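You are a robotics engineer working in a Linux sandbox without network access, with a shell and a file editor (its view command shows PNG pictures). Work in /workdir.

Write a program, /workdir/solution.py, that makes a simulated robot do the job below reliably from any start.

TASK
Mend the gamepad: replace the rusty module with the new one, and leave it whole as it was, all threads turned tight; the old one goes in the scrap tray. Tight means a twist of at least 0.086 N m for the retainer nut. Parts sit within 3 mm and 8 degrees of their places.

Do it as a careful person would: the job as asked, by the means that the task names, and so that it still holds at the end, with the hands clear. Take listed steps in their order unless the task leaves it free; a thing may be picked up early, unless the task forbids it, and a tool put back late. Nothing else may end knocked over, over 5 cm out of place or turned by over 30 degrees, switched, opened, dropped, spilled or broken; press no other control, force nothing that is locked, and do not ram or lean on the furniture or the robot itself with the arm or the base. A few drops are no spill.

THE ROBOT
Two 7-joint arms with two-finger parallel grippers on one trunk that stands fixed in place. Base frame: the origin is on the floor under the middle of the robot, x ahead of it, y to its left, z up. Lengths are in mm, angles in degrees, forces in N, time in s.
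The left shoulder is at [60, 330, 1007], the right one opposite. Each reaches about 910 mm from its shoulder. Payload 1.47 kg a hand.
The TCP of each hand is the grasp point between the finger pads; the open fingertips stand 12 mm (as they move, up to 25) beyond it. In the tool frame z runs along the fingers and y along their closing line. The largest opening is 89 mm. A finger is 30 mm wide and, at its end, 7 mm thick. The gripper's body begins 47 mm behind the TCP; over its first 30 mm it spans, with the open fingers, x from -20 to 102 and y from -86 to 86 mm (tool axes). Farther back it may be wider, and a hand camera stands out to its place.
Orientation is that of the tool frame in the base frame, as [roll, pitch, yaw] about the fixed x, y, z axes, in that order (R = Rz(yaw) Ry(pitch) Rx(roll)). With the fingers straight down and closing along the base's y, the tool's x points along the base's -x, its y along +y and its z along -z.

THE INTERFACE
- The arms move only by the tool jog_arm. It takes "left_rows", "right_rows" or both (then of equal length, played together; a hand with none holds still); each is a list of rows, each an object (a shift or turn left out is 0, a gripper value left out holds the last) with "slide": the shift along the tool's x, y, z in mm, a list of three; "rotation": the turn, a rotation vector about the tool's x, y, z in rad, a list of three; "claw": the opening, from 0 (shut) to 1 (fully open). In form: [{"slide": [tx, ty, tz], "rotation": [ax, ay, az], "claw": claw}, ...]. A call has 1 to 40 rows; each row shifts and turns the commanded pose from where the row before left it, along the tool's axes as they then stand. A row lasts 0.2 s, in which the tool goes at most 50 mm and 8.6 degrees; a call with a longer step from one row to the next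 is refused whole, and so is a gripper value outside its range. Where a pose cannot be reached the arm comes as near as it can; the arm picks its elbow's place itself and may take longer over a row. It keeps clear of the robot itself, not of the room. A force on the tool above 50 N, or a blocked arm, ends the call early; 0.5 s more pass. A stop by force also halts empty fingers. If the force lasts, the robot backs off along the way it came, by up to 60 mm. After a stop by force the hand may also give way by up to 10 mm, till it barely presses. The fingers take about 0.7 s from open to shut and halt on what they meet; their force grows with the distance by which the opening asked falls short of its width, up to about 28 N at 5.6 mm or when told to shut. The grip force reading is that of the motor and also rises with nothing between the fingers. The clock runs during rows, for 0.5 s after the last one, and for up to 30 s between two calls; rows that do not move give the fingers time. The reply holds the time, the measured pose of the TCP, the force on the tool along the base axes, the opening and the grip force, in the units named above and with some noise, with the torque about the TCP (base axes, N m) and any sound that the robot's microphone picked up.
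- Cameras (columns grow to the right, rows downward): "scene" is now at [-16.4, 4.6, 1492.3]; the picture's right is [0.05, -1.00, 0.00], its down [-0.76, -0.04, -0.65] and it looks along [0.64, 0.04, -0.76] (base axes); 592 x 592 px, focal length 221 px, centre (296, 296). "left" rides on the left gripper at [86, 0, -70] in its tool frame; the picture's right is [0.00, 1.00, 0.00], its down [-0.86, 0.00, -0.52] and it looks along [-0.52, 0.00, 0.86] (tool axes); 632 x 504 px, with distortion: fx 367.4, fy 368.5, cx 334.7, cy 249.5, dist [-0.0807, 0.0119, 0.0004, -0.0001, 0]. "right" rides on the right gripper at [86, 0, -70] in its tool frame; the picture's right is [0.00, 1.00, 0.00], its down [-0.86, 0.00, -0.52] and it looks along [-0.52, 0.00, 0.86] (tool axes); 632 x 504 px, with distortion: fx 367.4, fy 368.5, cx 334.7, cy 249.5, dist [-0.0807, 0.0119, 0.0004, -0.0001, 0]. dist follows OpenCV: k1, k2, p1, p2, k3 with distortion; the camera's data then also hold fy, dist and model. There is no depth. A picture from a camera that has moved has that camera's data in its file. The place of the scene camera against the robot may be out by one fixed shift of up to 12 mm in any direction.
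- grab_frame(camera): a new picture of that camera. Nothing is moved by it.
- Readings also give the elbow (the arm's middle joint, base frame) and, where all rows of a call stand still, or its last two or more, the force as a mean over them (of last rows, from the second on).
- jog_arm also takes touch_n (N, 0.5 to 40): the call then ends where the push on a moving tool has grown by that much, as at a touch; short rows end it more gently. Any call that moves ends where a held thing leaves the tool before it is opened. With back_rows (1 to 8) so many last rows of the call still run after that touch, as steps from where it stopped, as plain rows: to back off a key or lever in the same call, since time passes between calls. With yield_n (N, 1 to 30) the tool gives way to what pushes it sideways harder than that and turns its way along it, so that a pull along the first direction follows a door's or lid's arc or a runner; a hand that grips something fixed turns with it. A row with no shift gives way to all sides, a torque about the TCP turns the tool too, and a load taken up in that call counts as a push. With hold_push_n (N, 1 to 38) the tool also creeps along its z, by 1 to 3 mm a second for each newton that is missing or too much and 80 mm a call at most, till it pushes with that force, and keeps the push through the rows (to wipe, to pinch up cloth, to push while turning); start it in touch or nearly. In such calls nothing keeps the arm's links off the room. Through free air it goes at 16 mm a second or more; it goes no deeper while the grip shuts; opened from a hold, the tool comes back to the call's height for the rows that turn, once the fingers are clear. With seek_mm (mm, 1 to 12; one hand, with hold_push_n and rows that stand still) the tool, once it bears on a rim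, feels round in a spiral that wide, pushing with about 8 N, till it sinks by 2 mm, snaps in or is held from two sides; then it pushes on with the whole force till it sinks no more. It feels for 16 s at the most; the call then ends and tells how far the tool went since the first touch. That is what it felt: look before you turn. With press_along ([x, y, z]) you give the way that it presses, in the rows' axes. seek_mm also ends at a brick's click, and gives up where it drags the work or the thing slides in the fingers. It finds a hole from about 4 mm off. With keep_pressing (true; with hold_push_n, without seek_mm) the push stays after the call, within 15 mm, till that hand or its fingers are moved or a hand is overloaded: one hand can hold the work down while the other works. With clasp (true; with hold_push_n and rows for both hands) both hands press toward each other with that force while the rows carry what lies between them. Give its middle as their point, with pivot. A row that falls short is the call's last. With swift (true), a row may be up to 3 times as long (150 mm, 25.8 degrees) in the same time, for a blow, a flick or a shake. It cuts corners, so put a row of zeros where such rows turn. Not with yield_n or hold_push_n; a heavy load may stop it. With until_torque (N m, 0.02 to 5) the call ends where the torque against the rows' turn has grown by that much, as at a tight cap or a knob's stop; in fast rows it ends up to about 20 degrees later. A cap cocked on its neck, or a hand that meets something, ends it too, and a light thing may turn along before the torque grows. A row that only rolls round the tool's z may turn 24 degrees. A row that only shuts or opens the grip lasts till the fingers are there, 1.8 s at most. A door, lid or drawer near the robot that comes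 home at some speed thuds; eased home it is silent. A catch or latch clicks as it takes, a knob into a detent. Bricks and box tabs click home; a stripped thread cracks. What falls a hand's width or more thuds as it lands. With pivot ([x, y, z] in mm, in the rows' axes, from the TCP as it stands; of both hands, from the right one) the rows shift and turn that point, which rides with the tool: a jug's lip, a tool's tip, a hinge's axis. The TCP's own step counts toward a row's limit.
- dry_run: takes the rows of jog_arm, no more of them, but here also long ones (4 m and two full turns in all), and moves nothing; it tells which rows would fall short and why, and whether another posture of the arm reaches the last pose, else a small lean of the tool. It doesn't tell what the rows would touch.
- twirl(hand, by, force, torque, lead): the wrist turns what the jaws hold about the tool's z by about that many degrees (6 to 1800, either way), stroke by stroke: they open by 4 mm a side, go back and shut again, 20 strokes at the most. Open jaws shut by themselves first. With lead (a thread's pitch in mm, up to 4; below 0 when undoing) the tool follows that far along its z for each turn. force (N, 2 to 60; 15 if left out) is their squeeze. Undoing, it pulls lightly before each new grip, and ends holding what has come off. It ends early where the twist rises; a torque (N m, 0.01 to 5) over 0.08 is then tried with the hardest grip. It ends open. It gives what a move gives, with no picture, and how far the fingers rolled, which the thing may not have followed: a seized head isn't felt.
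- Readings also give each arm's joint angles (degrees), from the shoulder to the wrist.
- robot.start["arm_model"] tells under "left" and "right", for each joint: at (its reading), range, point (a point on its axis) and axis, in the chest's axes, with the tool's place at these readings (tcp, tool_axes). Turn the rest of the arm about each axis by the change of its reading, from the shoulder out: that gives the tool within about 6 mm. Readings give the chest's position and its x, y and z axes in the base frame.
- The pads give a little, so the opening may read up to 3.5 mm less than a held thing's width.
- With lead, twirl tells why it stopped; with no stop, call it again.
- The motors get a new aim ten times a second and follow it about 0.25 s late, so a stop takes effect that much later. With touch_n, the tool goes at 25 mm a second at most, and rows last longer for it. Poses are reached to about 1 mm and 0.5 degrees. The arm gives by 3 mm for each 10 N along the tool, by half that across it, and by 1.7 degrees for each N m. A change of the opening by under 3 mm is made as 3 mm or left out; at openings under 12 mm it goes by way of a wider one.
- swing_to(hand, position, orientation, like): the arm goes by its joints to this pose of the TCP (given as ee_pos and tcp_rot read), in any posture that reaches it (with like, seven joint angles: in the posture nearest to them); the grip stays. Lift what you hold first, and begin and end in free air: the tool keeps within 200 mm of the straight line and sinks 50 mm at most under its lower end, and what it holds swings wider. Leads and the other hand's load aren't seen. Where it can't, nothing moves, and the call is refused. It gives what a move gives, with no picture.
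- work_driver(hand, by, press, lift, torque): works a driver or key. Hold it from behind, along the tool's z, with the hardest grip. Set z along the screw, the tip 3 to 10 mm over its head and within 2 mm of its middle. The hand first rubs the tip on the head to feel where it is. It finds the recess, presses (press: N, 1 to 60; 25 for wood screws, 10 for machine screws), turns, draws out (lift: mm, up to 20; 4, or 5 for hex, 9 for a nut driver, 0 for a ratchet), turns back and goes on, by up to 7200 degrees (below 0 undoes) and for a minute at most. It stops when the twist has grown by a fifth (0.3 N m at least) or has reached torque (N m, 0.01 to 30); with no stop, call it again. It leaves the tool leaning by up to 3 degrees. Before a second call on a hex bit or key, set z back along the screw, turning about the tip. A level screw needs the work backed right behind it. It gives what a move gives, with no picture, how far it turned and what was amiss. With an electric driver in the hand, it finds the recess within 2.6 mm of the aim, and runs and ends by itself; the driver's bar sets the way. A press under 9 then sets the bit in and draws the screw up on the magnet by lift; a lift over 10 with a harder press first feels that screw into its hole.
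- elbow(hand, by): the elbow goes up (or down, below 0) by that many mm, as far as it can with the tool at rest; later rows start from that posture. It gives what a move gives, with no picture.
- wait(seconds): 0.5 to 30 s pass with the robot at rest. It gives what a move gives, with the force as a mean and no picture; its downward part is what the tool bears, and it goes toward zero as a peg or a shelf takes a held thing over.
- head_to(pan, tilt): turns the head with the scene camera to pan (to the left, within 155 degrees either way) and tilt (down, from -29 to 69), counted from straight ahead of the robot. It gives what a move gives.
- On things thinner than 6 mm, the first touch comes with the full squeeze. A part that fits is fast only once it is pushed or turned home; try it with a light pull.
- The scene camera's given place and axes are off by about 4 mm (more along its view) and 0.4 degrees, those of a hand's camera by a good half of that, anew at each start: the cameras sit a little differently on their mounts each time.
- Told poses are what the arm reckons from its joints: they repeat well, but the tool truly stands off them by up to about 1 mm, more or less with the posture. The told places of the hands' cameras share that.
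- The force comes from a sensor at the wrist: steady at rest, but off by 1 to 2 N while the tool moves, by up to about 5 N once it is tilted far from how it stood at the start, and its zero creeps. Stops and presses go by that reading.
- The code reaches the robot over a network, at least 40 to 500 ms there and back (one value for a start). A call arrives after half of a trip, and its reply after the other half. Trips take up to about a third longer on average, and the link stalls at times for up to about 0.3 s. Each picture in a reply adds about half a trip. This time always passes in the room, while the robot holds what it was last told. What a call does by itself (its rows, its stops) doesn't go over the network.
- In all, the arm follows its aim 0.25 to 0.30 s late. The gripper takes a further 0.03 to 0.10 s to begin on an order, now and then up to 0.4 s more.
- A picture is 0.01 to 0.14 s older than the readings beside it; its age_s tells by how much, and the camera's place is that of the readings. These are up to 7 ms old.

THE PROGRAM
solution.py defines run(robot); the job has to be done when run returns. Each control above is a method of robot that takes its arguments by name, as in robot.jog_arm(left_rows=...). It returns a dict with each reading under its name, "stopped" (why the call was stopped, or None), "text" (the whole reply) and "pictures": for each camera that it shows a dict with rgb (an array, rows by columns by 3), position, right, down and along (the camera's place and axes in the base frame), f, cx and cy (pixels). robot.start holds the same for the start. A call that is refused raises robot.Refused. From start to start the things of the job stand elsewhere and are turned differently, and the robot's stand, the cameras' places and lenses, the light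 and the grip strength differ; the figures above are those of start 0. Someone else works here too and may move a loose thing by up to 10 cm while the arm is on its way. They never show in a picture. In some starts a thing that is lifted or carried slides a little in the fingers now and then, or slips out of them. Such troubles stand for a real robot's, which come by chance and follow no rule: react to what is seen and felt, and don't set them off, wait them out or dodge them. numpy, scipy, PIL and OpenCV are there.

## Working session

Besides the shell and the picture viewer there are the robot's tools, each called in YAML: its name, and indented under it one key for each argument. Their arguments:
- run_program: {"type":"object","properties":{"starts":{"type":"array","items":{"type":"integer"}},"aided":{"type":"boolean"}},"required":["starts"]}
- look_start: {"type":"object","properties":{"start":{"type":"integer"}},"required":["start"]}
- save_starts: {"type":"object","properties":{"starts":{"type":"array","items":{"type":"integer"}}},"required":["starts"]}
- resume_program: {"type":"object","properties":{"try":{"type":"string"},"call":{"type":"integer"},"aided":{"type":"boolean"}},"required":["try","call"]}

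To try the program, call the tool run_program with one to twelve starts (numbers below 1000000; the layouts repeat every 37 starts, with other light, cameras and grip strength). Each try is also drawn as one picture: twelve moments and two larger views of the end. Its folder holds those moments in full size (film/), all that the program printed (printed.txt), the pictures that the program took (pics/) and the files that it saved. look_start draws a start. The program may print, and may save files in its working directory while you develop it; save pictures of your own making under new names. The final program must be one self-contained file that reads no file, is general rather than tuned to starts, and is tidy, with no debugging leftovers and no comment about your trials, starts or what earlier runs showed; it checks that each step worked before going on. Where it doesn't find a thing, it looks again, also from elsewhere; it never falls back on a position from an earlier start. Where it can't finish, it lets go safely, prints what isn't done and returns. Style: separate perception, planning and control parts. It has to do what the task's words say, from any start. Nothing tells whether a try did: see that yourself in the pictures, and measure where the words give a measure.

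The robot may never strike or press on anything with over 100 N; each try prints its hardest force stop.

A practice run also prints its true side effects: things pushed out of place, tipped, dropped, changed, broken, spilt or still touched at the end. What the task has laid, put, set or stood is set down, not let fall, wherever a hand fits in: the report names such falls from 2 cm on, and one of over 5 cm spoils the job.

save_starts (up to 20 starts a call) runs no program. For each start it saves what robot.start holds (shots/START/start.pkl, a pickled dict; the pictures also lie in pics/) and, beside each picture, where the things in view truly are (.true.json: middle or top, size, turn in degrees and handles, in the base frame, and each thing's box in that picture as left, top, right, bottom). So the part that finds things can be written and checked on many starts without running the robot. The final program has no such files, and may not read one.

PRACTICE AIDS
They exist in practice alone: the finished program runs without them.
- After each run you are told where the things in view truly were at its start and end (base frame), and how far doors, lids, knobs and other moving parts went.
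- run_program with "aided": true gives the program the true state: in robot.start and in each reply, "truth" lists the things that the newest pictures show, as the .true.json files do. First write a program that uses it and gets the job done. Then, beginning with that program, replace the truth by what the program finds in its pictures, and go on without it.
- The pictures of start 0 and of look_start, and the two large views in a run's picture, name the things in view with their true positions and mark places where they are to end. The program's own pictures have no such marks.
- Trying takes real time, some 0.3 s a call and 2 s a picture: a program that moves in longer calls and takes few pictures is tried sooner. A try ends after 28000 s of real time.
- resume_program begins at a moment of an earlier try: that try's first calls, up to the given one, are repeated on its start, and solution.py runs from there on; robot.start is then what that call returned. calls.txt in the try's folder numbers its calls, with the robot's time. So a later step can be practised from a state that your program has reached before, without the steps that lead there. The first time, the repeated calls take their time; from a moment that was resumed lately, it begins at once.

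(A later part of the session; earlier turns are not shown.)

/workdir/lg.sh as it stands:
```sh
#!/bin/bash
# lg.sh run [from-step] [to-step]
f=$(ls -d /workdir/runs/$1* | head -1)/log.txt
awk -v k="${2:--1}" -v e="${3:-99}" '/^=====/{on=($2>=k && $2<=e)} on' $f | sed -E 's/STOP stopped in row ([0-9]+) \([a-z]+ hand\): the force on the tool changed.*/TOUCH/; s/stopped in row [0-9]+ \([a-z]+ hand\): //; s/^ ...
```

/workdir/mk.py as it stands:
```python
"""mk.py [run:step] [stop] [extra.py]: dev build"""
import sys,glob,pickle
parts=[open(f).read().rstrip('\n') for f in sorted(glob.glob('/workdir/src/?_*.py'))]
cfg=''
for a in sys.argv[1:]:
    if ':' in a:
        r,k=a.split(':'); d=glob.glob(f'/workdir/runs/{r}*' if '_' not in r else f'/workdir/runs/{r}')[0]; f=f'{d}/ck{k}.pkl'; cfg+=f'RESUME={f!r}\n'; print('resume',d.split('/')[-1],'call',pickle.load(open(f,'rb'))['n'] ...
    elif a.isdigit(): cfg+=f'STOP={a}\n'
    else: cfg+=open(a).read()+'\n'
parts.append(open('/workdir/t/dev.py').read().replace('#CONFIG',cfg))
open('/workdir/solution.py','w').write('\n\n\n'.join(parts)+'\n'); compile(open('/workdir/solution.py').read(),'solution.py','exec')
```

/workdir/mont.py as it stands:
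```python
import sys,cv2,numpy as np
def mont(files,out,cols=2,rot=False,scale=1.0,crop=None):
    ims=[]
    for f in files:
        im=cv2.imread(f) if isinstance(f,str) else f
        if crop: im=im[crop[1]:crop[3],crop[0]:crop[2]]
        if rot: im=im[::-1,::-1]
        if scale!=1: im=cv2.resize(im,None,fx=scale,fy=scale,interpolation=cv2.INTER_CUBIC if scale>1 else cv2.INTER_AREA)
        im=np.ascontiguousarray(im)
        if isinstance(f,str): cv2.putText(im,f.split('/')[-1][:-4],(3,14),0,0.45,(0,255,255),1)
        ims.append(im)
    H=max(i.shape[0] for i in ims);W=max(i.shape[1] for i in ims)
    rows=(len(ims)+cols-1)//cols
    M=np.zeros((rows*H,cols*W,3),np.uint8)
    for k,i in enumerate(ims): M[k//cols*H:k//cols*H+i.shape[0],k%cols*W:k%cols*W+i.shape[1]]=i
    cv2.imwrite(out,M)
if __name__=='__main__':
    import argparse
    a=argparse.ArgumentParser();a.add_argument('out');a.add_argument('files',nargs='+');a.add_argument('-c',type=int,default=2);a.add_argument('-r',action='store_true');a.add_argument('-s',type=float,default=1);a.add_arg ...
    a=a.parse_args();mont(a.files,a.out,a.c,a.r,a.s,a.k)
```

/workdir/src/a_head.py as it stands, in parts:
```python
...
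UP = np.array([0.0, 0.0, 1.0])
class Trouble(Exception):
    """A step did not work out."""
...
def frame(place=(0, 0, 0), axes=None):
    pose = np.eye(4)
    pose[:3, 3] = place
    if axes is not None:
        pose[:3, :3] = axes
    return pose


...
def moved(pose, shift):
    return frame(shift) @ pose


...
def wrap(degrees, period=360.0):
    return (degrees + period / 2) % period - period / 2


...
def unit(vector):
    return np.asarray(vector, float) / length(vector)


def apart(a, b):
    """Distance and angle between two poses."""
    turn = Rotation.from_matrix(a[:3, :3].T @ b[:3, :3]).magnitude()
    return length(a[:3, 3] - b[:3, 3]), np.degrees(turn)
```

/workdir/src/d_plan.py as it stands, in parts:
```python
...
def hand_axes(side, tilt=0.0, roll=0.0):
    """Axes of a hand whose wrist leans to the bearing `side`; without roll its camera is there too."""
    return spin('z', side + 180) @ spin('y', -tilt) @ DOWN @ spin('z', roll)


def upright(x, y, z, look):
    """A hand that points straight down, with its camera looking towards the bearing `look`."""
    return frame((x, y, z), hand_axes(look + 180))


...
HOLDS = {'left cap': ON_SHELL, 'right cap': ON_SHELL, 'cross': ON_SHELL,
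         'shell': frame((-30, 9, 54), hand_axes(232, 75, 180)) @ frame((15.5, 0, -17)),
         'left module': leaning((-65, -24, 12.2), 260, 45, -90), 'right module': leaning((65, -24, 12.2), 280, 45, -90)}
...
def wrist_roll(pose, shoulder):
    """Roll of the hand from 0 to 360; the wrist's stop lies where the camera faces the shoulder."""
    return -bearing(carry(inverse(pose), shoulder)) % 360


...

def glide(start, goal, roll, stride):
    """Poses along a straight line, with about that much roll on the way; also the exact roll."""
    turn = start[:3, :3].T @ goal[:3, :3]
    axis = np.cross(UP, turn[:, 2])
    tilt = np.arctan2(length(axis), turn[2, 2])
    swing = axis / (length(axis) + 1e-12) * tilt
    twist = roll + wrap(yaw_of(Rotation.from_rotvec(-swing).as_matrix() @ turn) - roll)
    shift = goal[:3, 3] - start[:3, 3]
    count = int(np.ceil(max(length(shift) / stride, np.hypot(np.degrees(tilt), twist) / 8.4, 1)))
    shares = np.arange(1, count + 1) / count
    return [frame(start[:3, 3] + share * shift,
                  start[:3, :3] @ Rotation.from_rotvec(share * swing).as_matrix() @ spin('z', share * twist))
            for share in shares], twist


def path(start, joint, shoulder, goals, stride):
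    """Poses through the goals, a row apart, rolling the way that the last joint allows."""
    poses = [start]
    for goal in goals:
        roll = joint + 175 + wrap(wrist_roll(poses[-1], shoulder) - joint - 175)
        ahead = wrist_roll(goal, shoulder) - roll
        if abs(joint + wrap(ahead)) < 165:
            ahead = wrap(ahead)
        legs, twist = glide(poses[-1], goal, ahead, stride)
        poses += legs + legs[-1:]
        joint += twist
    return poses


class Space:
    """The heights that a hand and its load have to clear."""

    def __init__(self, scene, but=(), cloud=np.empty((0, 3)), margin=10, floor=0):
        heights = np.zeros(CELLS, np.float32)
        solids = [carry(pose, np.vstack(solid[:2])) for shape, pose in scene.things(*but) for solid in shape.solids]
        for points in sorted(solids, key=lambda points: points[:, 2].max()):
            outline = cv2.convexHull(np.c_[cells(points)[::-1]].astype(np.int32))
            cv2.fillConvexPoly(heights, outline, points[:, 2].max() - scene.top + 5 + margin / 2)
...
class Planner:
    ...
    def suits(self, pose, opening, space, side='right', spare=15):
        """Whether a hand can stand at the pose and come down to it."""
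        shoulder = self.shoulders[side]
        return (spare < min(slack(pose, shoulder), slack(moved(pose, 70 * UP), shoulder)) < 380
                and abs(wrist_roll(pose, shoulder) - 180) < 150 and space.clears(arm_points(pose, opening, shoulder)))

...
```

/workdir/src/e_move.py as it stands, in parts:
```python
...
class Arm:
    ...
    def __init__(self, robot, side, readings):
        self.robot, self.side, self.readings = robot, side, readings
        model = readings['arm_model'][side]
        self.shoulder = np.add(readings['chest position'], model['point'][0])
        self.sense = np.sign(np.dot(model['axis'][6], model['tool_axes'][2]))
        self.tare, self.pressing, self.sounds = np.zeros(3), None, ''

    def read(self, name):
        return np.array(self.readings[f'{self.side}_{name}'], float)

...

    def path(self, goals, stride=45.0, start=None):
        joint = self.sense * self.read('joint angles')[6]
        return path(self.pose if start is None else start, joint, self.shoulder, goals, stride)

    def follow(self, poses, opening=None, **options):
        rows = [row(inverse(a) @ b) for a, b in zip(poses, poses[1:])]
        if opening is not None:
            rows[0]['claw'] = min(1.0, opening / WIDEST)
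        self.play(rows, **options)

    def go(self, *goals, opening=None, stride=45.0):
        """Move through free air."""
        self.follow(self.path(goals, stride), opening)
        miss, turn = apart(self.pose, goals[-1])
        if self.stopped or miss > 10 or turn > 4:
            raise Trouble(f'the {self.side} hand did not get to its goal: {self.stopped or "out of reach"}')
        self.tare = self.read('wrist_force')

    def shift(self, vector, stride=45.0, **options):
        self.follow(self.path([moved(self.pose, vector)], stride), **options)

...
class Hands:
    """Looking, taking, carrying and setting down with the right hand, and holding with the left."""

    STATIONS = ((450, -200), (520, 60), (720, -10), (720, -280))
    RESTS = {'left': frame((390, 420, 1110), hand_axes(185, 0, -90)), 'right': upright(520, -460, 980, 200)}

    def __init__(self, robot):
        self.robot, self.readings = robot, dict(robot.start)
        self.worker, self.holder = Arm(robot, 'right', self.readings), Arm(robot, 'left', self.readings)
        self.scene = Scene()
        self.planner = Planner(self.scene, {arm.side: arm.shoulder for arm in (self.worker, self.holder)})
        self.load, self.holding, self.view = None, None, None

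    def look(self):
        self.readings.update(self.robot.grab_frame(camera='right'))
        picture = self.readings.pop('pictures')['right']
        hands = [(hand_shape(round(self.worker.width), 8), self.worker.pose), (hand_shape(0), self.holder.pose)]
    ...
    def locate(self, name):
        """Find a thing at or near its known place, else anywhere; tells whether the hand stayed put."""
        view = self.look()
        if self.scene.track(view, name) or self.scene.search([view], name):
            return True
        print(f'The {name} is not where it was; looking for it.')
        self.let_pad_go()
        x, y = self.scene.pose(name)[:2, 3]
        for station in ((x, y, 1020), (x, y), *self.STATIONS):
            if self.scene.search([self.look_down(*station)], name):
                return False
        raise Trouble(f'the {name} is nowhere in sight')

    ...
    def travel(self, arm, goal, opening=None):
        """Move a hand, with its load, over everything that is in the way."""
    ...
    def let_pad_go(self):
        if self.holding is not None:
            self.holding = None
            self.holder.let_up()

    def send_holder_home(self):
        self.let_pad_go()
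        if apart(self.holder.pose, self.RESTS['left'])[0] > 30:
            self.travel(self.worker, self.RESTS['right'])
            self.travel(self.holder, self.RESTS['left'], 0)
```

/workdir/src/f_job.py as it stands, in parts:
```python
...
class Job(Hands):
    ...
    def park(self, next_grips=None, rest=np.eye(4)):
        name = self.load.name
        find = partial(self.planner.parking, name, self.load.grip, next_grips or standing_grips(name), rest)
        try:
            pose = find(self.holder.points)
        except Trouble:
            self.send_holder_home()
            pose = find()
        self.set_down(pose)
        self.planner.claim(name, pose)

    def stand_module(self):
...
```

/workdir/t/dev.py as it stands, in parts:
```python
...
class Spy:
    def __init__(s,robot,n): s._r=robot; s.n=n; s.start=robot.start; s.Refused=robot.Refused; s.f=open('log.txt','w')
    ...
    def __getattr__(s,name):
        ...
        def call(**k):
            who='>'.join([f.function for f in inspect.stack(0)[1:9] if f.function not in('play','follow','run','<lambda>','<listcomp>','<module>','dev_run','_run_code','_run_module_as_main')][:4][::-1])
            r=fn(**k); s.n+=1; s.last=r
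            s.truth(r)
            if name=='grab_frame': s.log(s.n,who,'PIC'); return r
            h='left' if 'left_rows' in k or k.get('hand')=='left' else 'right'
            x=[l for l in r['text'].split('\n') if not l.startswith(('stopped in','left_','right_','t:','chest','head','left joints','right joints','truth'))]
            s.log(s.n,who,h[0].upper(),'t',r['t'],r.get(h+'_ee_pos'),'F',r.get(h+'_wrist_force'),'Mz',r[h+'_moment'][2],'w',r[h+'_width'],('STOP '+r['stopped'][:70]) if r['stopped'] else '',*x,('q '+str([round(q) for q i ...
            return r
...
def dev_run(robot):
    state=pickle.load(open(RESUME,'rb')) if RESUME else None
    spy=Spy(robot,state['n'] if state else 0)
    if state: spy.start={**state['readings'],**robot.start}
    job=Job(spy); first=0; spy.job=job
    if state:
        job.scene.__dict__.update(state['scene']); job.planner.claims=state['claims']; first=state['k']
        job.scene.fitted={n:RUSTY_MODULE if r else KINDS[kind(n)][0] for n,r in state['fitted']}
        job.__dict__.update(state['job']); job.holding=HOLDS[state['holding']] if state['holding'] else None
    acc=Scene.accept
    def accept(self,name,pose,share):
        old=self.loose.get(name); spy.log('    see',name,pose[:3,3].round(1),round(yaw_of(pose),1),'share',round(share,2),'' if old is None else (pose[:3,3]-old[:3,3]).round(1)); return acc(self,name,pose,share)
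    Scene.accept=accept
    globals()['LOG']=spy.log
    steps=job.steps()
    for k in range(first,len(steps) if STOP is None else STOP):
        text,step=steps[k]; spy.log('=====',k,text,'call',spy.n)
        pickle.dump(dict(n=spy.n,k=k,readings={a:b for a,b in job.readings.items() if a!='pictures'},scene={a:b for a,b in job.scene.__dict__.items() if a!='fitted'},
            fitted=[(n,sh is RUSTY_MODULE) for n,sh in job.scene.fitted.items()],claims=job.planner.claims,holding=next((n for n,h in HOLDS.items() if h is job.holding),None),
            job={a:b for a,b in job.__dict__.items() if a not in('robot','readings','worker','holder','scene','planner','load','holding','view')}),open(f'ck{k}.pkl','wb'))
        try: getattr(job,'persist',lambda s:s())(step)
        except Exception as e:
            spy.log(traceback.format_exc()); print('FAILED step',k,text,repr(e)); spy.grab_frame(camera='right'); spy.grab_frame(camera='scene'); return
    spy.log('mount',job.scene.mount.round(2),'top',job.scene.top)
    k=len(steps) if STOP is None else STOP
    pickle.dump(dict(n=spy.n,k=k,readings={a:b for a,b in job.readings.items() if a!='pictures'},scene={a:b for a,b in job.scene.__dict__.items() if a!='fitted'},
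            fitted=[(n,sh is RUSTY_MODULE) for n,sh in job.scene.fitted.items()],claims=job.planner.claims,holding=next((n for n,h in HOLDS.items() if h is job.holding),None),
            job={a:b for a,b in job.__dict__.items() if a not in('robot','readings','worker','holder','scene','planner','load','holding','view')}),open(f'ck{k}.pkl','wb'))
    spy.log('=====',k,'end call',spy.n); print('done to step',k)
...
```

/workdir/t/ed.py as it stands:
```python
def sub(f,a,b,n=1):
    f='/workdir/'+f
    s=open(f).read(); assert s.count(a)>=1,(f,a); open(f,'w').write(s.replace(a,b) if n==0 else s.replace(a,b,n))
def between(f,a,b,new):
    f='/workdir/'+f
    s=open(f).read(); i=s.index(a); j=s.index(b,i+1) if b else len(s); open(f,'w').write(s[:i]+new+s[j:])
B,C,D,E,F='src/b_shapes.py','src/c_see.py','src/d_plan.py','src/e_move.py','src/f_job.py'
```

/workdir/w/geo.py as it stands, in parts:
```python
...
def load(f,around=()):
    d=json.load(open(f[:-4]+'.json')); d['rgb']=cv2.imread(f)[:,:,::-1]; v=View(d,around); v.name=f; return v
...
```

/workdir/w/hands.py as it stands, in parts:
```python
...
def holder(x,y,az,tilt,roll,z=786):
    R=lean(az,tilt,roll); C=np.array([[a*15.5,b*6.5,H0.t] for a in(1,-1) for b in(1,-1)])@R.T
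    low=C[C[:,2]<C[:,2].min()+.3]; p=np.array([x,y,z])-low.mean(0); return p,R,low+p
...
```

View /workdir/runs/035_start2/film.png

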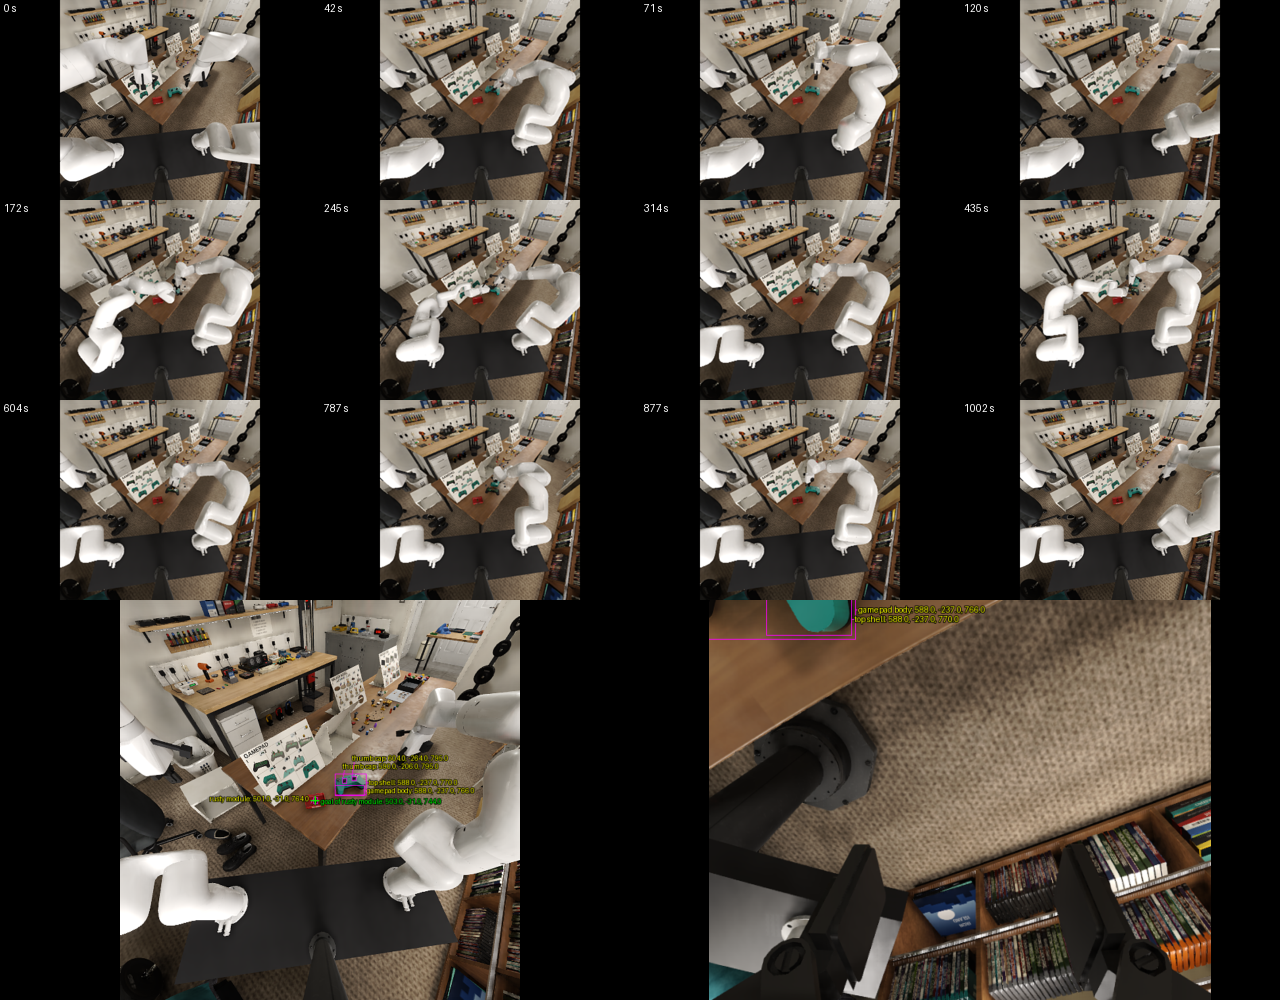

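```bash
cd /workdir && python3 - <<'EOF'
import pickle,numpy as np
st=pickle.load(open('shots/0/start.pkl','rb'))
for h in('left','right'):
    m=st['arm_model'][h]; print(h,m['range']); print(m['at'],m['point'],m['axis'],m['tcp'],m['tool_axes'])
EOF
grep -h 'travel>go R' runs/035*/log.txt | sed 's/.*q \[//; s/\].*//' | python3 -c "
import sys,numpy as np
q=np.array([[int(x) for x in l.split(',')] for l in sys.stdin]); print(q.min(0),q.max(0))"
```

```text
left [[-175.0, 175.0], [-116.0, 118.0], [-175.0, 175.0], [-3.0, 181.0], [-175.0, 175.0], [-95.0, 178.0], [-175.0, 175.0]]
[72.26, -26.41, -40.87, 116.9, -16.88, 83.92, -143.56] [[60.0, 330.0, 0.0], [60.0, 330.0, 0.0], [20.3, 454.1, 262.4], [63.8, 430.7, 280.1], [358.0, 242.6, 317.7], [358.0, 242.6, 317.7], [419.1, 197.3, 220.7]] [[0.0, 0.0, -1.0], [0.9524, 0.3048, 0.0], [0.1355, -0.4236, -0.8957], [0.5417, 0.7886, -0.291], [-0.8011, 0.5891, 0.1054], [0.5922, 0.8058, -0.0024], [0.001, 0.0022, 1.0]] [418.9, 197.0, 70.9] [[-1.0, -0.0021, 0.001], [-0.0021, 1.0, -0.0022], [-0.001, -0.0022, -1.0]]
right [[-175.0, 175.0], [-116.0, 118.0], [-175.0, 175.0], [-3.0, 181.0], [-175.0, 175.0], [-95.0, 178.0], [-175.0, 175.0]]
[66.2, -18.05, -37.18, 120.98, -11.21, 73.84, -146.45] [[60.0, -330.0, 0.0], [60.0, -330.0, 0.0], [23.4, -413.1, 278.6], [68.4, -389.5, 291.5], [368.6, -208.5, 269.4], [368.6, -208.5, 269.4], [431.9, -166.5, 172.5]] [[0.0, 0.0, 1.0], [-0.9149, 0.4036, 0.0], [-0.1251, -0.2835, 0.9508], [-0.4971, 0.8473, 0.1872], [0.8006, 0.531, -0.2777], [-0.5527, 0.8334, 0.0004], [0.0003, 0.0007, -1.0]] [432.0, -166.3, 22.7] [[-1.0, 0.0001, -0.0003], [0.0001, 1.0, 0.0007], [0.0003, 0.0007, -1.0]]
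[ -97  -43  -47   52  -70  -51 -118] [ 67  70  86 151  22  96 155]
```

View /workdir/runs/035_start2/film/05_245s.png

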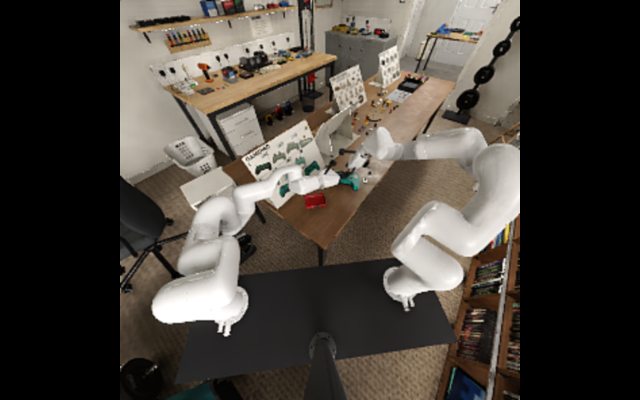

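```bash
cd /workdir && PYTHONPATH=t python3 - <<'EOF'
from ed import *
between(D,'def path(start','class Space','''def path(start, goals, stride, shoulder, joint=None):
    """Poses through the goals, a row apart; given the last joint's angle, they roll the way that it allows."""
    poses = [start]
    for goal in goals:
        ahead = 0.0
        if joint is not None:
            roll = joint + 175 + wrap(wrist_roll(poses[-1], shoulder) - joint - 175)
            ahead = wrist_roll(goal, shoulder) - roll
            if abs(joint + wrap(ahead)) < 165:
                ahead = wrap(ahead)
        legs, twist = glide(poses[-1], goal, ahead, stride)
        poses += legs + legs[-1:]
        joint = joint and joint + twist
    return poses


''')
sub(D,'joint = joint and joint + twist','joint = None if joint is None else joint + twist')
sub(D,'''                and abs(wrist_roll(pose, shoulder) - 180) < 150 and space''','''                and (side == 'left' or abs(wrist_roll(pose, shoulder) - 180) < 150)
                and space''')
between(E,'    def path(self, goals','    def follow(','''    def path(self, goals, stride=45.0, start=None):
        joint = self.read('joint angles')[6] if self.side == 'right' else None
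        return path(self.pose if start is None else start, goals, stride, self.shoulder, joint)

''')
sub(E,'''        model = readings['arm_model'][side]
        self.shoulder = np.add(readings['chest position'], model['point'][0])
        self.sense = np.sign(np.dot(model['axis'][6], model['tool_axes'][2]))
''','''        self.shoulder = np.add(readings['chest position'], readings['arm_model'][side]['point'][0])
''')
sub(E,'''    def shift(self, vector''','''    def swing(self, goal, posture):
        """Go through free air by the joints, so as to end in about this posture."""
        orientation = Rotation.from_matrix(goal[:3, :3]).as_euler('xyz', degrees=True)
        try:
            self.readings.update(self.robot.swing_to(hand=self.side, position=goal[:3, 3].tolist(),
                                                     orientation=orientation.tolist(), like=posture))
        except self.robot.Refused as refusal:
            raise Trouble(f'the {self.side} arm cannot change its posture') from refusal

    def shift(self, vector''')
sub(E,'''upright(520, -460, 980, 200)}
''','''upright(520, -460, 980, 200)}
    # To lie nearly level on the pad with its elbow high, the left arm sets out with its wrist bent upwards.
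    RAISED = frame((660, 230, 1130), hand_axes(165, 105, 180))
    BENT_DOWN, BENT_UP = [0, -27, -11, 118, -5, 88, -95], [5, -10, 0, 115, 0, -55, 0]
''')
sub(E,'''        self.let_pad_go()
        self.travel(self.worker, self.RESTS['right'])
        self.travel(self.holder, moved(''','''        self.send_holder_home()
        self.travel(self.worker, self.RESTS['right'])
        if hold is HOLDS['shell']:
            self.holder.swing(self.RAISED, self.BENT_UP)
        self.travel(self.holder, moved(''')
sub(E,'''            self.travel(self.holder, self.RESTS['left'], 0)''','''            self.travel(self.holder, self.RAISED if self.holder.read('joint angles')[5] < -15 else self.RESTS['left'], 0)
            self.holder.swing(self.RESTS['left'], self.BENT_DOWN)''')
sub('t/dev.py',"if 'travel' in who else ''","+' el '+str(round(r[h+'_elbow'][2])) if 'travel' in who or 'swing' in who else ''")
sub('t/dev.py',"('q '+str([round(q) for q in r[h+'_joint angles']])) +","('q '+str([round(q) for q in r[h+'_joint angles']]))+")
EOF
python3 - <<'EOF'
import pickle,numpy as np
st=pickle.load(open('/workdir/shots/0/start.pkl','rb'))
for h in('left','right'):
    m=st['arm_model'][h]; print(h,np.dot(m['axis'][6],m['tool_axes'][2]))
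EOF
python3 mk.py 035_start2:7 9
```

```text
left -1.00000584
right 1.00000058
resume 035_start2 call 99
```

resume_program:
  try: "035_start2"
  call: 99
  aided: true

```text
start 2: the program ran to its end; ended at 391 s after 62 calls; force stops 0; side effects: none; picture: runs/036_start2/film.png
truly, at the start (base frame, mm): gamepad body middle [590.0, -236.0, 766.0], turned -76.0 degrees; module middle [657.0, -79.0, 750.0], turned 68.0 degrees; top shell middle [590.0, -236.0, 770.0], turned -76.0 degrees; direction cross middle [605.0, -176.0, 791.0], turned -76.0 degrees; thumb cap middle [592.0, -204.0, 795.0], turned -76.0 degrees; thumb cap middle [606.0, -263.0, 795.0], turned -76.0 degrees; scrap tray top [503.0, -31.0, 744.0], turned -85.0 degrees; scrap tray middle [503.0, -31.0, 751.0], turned -85.0 degrees; leaflet middle [692.0, 91.0, 873.0], turned -45.0 degrees
truly, at the end (base frame, mm): gamepad body middle [618.0, -219.0, 766.0], turned -109.0 degrees; retainer bar middle [626.0, -222.0, 770.0], turned -109.0 degrees; module middle [616.0, -340.0, 760.0], turned -71.0 degrees; module middle [617.0, -250.0, 774.0], turned -109.0 degrees; retainer nut middle [568.0, -196.0, 745.0], turned -101.0 degrees; top shell middle [772.0, -292.0, 756.0], turned 149.0 degrees; direction cross middle [736.0, -400.0, 745.0], turned -111.0 degrees; thumb cap middle [676.0, -388.0, 748.0], turned -112.0 degrees; thumb cap middle [724.0, -160.0, 748.0], turned -171.0 degrees; rusty module middle [636.0, -193.0, 774.0], turned -109.0 degrees; scrap tray top [503.0, -31.0, 744.0], turned -85.0 degrees; scrap tray middle [503.0, -31.0, 751.0], turned -85.0 degrees; leaflet middle [692.0, 91.0, 873.0], turned -45.0 degrees; leaflet middle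 [1001.0, -215.0, 873.0], turned 135.0 degrees
Mishap: the left hand did not get to its goal: out of reach.
Mishap: the left arm cannot change its posture.
done to step 9
```

```bash
cd /workdir && W=260 ./lg.sh 036 7 8 | grep -v TRUE | head -42
```

```text
===== 7 take off the shell call 99
100 travel>go R [518.9 -460.4 978.1] F [-0.5 1.1 -0.1] Mz 0.0 w 32.0  q [-84 4 70 114 -4 65 -33] el 1298
101 travel>go L [403.3 416.6 1106.4] F [-0.3 0.2 0.0] Mz 0.0 w 0.0  q [-2 -22 -8 115 -6 90 -95] el 1299
MISHAP the left hand did not get to its goal: out of reach
103 recover>grip R [519.7 -460.4 978.9] F [-0.3 0.7 -0.6] Mz 0.0 w 42.1  
104 recover>shift R [519.7 -460.7 1028.3] F [-0.3 1.0 -0.3] Mz -0.01 w 42.1  
105 travel>go R [519.7 -459.5 979.9] F [-0.2 0.9 -0.2] Mz 0.01 w 42.1  q [-82 3 68 114 -3 66 -34] el 1299
106 bring_holder>swing L [659.8 229.8 1130.0] F [-4.1 1.2 6.2] Mz 0.07 w 0.0  q [-86 26 97 132 168 51 163] el 1273
107 travel>go L [630.1 -184.3 830.9] F [-3.4 0.9 4.1] Mz 0.41 w 0.0  q [0 70 55 78 147 13 155] el 1081
108 travel>go R [634.6 -227.1 836.4] F [0.0 0.9 0.0] Mz 0.0 w 72.2  q [-51 45 61 112 -23 34 -54] el 1196
    see pad [ 618.2 -219.1  739.7] -110.6 share 0.81 [0.3 0.2 0. ]
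110 bear_down>go L [630.6 -183.6 820.5] F [-3.4 0.7 4.2] Mz 0.42 w 0.0  
111 bear_down>lower L [631.9 -184.0 813.2] F [-2.8 0.2 4.9] Mz 0.43 w 0.0 TOUCH
112 press><genexpr>>strain>shift L [632.0 -184.2 813.0] F [-4.0 1.5 8.0] Mz 0.41 w 0.0  
113 press><genexpr>>strain>shift L [632.1 -184.3 812.7] F [-4.2 1.6 12.1] Mz 0.4 w 0.0  
114 press><genexpr>>strain>shift L [632.1 -184.5 812.4] F [-5.9 3.2 15.8] Mz 0.4 w 0.0  
115 press><genexpr>>strain>shift L [632.0 -184.4 812.3] F [-6.2 2.8 19.7] Mz 0.39 w 0.0  
116 bear_down>press L [631.7 -184.0 812.0] F [-10.9 7.8 39.9] Mz 0.34 w 0.0  
117 travel>go R [634.7 -227.2 835.1] F [0.0 0.8 0.1] Mz -0.01 w 72.2  q [-50 45 60 112 -22 34 -54] el 1195
    see pad [ 618.2 -219.   739.7] -110.7 share 0.81 [0.1 0.1 0. ]
119 take>lower R [634.5 -227.4 786.2] F [0.0 1.0 -0.1] Mz 0.0 w 72.2  
120 take>grip R [634.0 -226.9 786.2] F [-1.1 3.3 1.3] Mz -0.07 w 58.5  
121 strain>shift R [634.0 -226.9 786.2] F [3.7 4.1 -9.6] Mz 0.0 w 58.5  
122 strain>shift R [635.5 -227.1 792.2] F [-1.4 -1.3 -6.0] Mz -0.02 w 58.1  heard: pop 
123 let_up>shift L [632.4 -184.8 812.2] F [-5.2 3.2 17.3] Mz 0.4 w 0.0  
124 let_up>shift L [632.1 -185.4 820.3] F [-3.5 0.8 3.9] Mz 0.43 w 0.0  
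125 pull_off>shift L [575.0 -91.0 820.9] F [-3.4 0.8 3.8] Mz 0.42 w 0.0  
126 pull_off>lift_off R [632.8 -227.4 837.4] F [-0.2 1.1 -0.7] Mz -0.03 w 58.1  
127 travel>go R [762.7 -305.5 797.4] F [0.3 0.6 -0.2] Mz -0.02 w 58.1  q [2 44 2 89 -36 28 64] el 1179
128 set_down>lower R [761.4 -306.9 772.1] F [0.5 0.8 0.2] Mz -0.02 w 58.1 TOUCH
129 let_load_go>grip R [761.3 -306.9 772.1] F [0.3 0.6 0.1] Mz -0.03 w 72.2  
130 set_down>go R [760.7 -307.1 822.0] F [0.1 0.7 0.0] Mz -0.03 w 72.2  
===== 8 unscrew the nut call 130
131 travel>go R [519.5 -458.4 979.6] F [0.0 1.0 -0.1] Mz 0.01 w 72.2  q [-33 1 18 114 0 65 -35] el 1299
132 travel>go L [389.9 419.9 1110.1] F [-0.3 0.5 -0.2] Mz 0.01 w 0.0  q [-82 32 102 92 149 -95 114] el 1262
MISHAP the left arm cannot change its posture
134 recover>grip R [519.4 -458.4 979.3] F [0.0 1.0 -0.1] Mz 0.0 w 81.9  
135 recover>shift R [519.0 -458.4 1029.6] F [0.3 0.9 -0.3] Mz 0.0 w 81.9  
136 travel>go R [627.1 -222.1 849.1] F [0.1 0.9 0.1] Mz -0.01 w 23.8  q [-1 29 14 99 -8 54 141] el 1240
    see pad [ 618.1 -218.3  739.7] -110.4 share 0.88 [-0.1  0.7  0. ]
138 take>lower R [626.9 -221.6 799.8] F [-0.3 1.1 0.0] Mz 0.0 w 23.8  
139 take>grip R [626.8 -221.5 800.0] F [-0.8 1.2 -0.2] Mz 0.0 w 16.4  
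```

```bash
cd /workdir && PYTHONPATH=t python3 - <<'EOF'
from ed import *
between(E,'    def swing(self','    def shift(self','''    def set_wrist(self, angles):
        """Turn the three joints of the wrist to these angles, while the arm stays as it is."""
        now = self.read('joint angles')[4:]
        count = int(np.abs(angles - now).sum() / 8) + 2
        self.follow([wrist_pose(self.model, step) for step in np.linspace(now, angles, count)])

''')
sub(E,'''        self.shoulder = np.add(readings['chest position'], readings['arm_model'][side]['point'][0])
''','''        self.model = readings['arm_model'][side]
        self.shoulder = np.add(readings['chest position'], self.model['point'][0])
''')
sub(D,'def glide(start','''def wrist_pose(model, angles):
    """The pose of the tool on a fixed forearm for these angles of the last three joints."""
    pose = frame(model['tcp'], np.transpose(model['tool_axes']))
    for joint in (6, 5, 4):
        turn = np.radians(angles[joint - 4] - model['at'][joint]) * unit(model['axis'][joint])
        point = np.array(model['point'][joint])
        pose = frame(point, Rotation.from_rotvec(turn).as_matrix()) @ moved(pose, -point)
    return pose


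def glide(start''')
between(E,'    # To lie nearly level','\n    def __init__(self, robot):\n        self.robot, self.readings = robot, dict','''    BENT_DOWN, BENT_UP = (0, 88, -95), (0, -45, 0)
''')
sub(E,"self.load, self.holding, self.view = None, None, None","self.load, self.holding, self.raised, self.view = None, None, None, None")
sub(E,'''            self.holder.swing(self.RAISED, self.BENT_UP)
''','''            # To lie nearly level with its elbow high, the arm has to set out with its wrist bent upwards.
            self.holder.set_wrist(self.BENT_UP)
            self.raised = self.holder.pose
''')
between(E,'    def send_holder_home',None,'''    def send_holder_home(self):
        holder, rest = self.holder, self.RESTS['left']
        self.let_pad_go()
        if apart(holder.pose, rest)[0] > 30:
            self.travel(self.worker, self.RESTS['right'])
            self.travel(holder, rest if self.raised is None else self.raised, 0)
            self.raised = None
            if apart(holder.pose, rest)[0] > 30 or holder.read('joint angles')[5] < 0:
                holder.set_wrist(self.BENT_DOWN)
                holder.go(rest)
''')
s=open('/workdir/t/dev.py').read()
s=s.replace("or 'swing' in who","or 'wrist' in who or 'home' in who").replace("claims=job.planner.claims,holding","claims=job.planner.claims,pressing=job.holder.pressing,holding").replace("first=state['k']","first=state['k']; job.holder.pressing=state.get('pressing',-UP if state['holding'] else None)")
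open('/workdir/t/dev.py','w').write(s)
EOF
python3 mk.py 035_start2:7 12
```

```text
resume 035_start2 call 99
```

resume_program:
  try: "035_start2"
  call: 99
  aided: true

```text
start 2: the program ran to its end; ended at 492 s after 104 calls; force stops 0; side effects: none; picture: runs/037_start2/film.png
truly, at the start (base frame, mm): gamepad body middle [590.0, -236.0, 766.0], turned -76.0 degrees; module middle [657.0, -79.0, 750.0], turned 68.0 degrees; top shell middle [590.0, -236.0, 770.0], turned -76.0 degrees; direction cross middle [605.0, -176.0, 791.0], turned -76.0 degrees; thumb cap middle [592.0, -204.0, 795.0], turned -76.0 degrees; thumb cap middle [606.0, -263.0, 795.0], turned -76.0 degrees; scrap tray top [503.0, -31.0, 744.0], turned -85.0 degrees; scrap tray middle [503.0, -31.0, 751.0], turned -85.0 degrees; leaflet middle [692.0, 91.0, 873.0], turned -45.0 degrees
truly, at the end (base frame, mm): gamepad body middle [617.0, -221.0, 766.0], turned -109.0 degrees; retainer bar middle [532.0, -149.0, 742.0], turned -109.0 degrees; module middle [616.0, -340.0, 760.0], turned -71.0 degrees; module middle [615.0, -253.0, 774.0], turned -109.0 degrees; retainer nut middle [566.0, -196.0, 745.0], turned -102.0 degrees; top shell middle [772.0, -292.0, 756.0], turned 149.0 degrees; rusty module middle [503.0, -47.0, 764.0], turned 2.0 degrees; scrap tray top [505.0, -48.0, 744.0], turned -87.0 degrees; scrap tray middle [505.0, -48.0, 751.0], turned -87.0 degrees; leaflet middle [701.0, 99.0, 873.0], turned -47.0 degrees
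done to step 12
```

```bash
cd /workdir && W=260 ./lg.sh 037 7 12 | grep -e ' L .* q ' -e leant -e MISHAP -e 'press L'
```

```text
100 let_up>shift L [595.6 -210.8 801.8] F [2.0 -7.5 17.6] Mz 0.14 w 0.0  q [39 52 13 83 -118 31 36] el 1145
101 let_up>shift L [590.6 -204.7 804.8] F [-4.0 -0.1 3.4] Mz 0.24 w 0.0  q [38 51 13 84 -115 30 33] el 1153
102 let_up>shift L [591.0 -204.9 825.2] F [-4.0 0.0 3.4] Mz 0.22 w 0.0  q [38 48 14 86 -112 30 30] el 1163
104 travel>go L [389.5 419.1 1111.7] F [-0.5 0.3 0.1] Mz 0.02 w 0.0  q [4 -27 -14 118 -7 88 -93] el 1291
106 bring_holder>set_wrist L [437.4 452.3 1580.9] F [-2.3 2.1 7.0] Mz -0.21 w 0.0  q [32 -32 -26 117 10 -46 -24] el 1281
107 travel>go L [632.0 -181.9 829.8] F [-3.7 0.9 4.1] Mz 0.44 w 0.0  q [40 69 -16 79 -34 -52 32] el 1067
116 bear_down>press L [632.9 -185.3 811.4] F [-4.5 1.1 6.8] Mz 0.4 w 0.0 STOP the arm was blocked (forearm on somethin the left wrist leant on something up to 25 N stops so far: 1 
121 pull_off>press L [635.1 -186.2 813.0] F [-3.5 0.8 4.2] Mz 0.43 w 0.0 STOP the arm was blocked (hand on something o the left wrist leant on something up to 49 N hardest press of base trunk or arm so far: 39 N stops so far: 2 
122 strain>shift R [633.6 -227.8 788.9] F [-0.3 0.3 -5.6] Mz -0.03 w 58.1  the left wrist leant on something up to 10 N hardest press of base trunk or arm so far: 39 N stops so far: 2 
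127 pull_off>shift L [579.1 -93.7 831.6] F [-3.4 1.0 3.9] Mz 0.42 w 0.0  the left forearm leant on something up to 9 N hardest press of base trunk or arm so far: 39 N stops so far: 2 
134 travel>go L [436.8 453.2 1581.3] F [-2.4 2.4 6.7] Mz -0.23 w 0.0  hardest press of base trunk or arm so far: 39 N stops so far: 2 q [24 -30 -23 117 7 -45 -17] el 1285
135 send_holder_home>set_wrist L [399.6 333.2 1124.7] F [-0.9 0.7 0.4] Mz 0.04 w 0.0  hardest press of base trunk or arm so far: 39 N stops so far: 2 q [46 -37 -36 117 -10 89 -84] el 1267
136 send_holder_home>go L [390.4 419.5 1109.5] F [0.1 0.5 -0.3] Mz 0.01 w 0.0  hardest press of base trunk or arm so far: 39 N stops so far: 2 q [38 -35 -36 117 -20 92 -79] el 1272
175 travel>go L [602.8 -144.8 790.9] F [-2.9 0.0 2.6] Mz 0.19 w 0.0  hardest press of base trunk or arm so far: 39 N stops so far: 2 q [61 50 -20 101 10 -11 -75] el 1158
185 bear_down>press L [603.4 -144.9 774.6] F [-10.2 6.2 41.8] Mz 0.23 w 0.0  hardest press of base trunk or arm so far: 39 N stops so far: 2 
193 let_up>shift L [604.2 -145.5 774.5] F [-6.2 3.0 20.1] Mz 0.2 w 0.0  hardest press of base trunk or arm so far: 39 N stops so far: 2 q [61 53 -20 100 9 -14 -74] el 1145
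194 let_up>shift L [605.5 -146.9 777.8] F [-3.0 -0.1 2.3] Mz 0.19 w 0.0  hardest press of base trunk or arm so far: 39 N stops so far: 2 q [61 52 -20 99 9 -12 -74] el 1148
195 let_up>shift L [608.6 -149.4 797.8] F [-2.9 -0.1 2.4] Mz 0.19 w 0.0  hardest press of base trunk or arm so far: 39 N stops so far: 2 q [61 50 -21 99 8 -10 -74] el 1157
197 travel>go L [392.2 420.9 1110.5] F [0.4 0.8 -0.2] Mz 0.01 w 0.0  hardest press of base trunk or arm so far: 39 N stops so far: 2 q [33 -33 -34 117 -18 91 -82] el 1277
```

```bash
cd /workdir && ls runs/037_start2/film && python3 mont.py v/a.png runs/037_start2/film/0[1-6]*.png -c 3 -s 1.3 -k 170 100 450 330
```

```text
00_217s.png
01_232s.png
02_259s.png
03_274s.png
04_290s.png
05_328s.png
06_346s.png
07_388s.png
08_410s.png
09_433s.png
10_484s.png
11_492s.png
```

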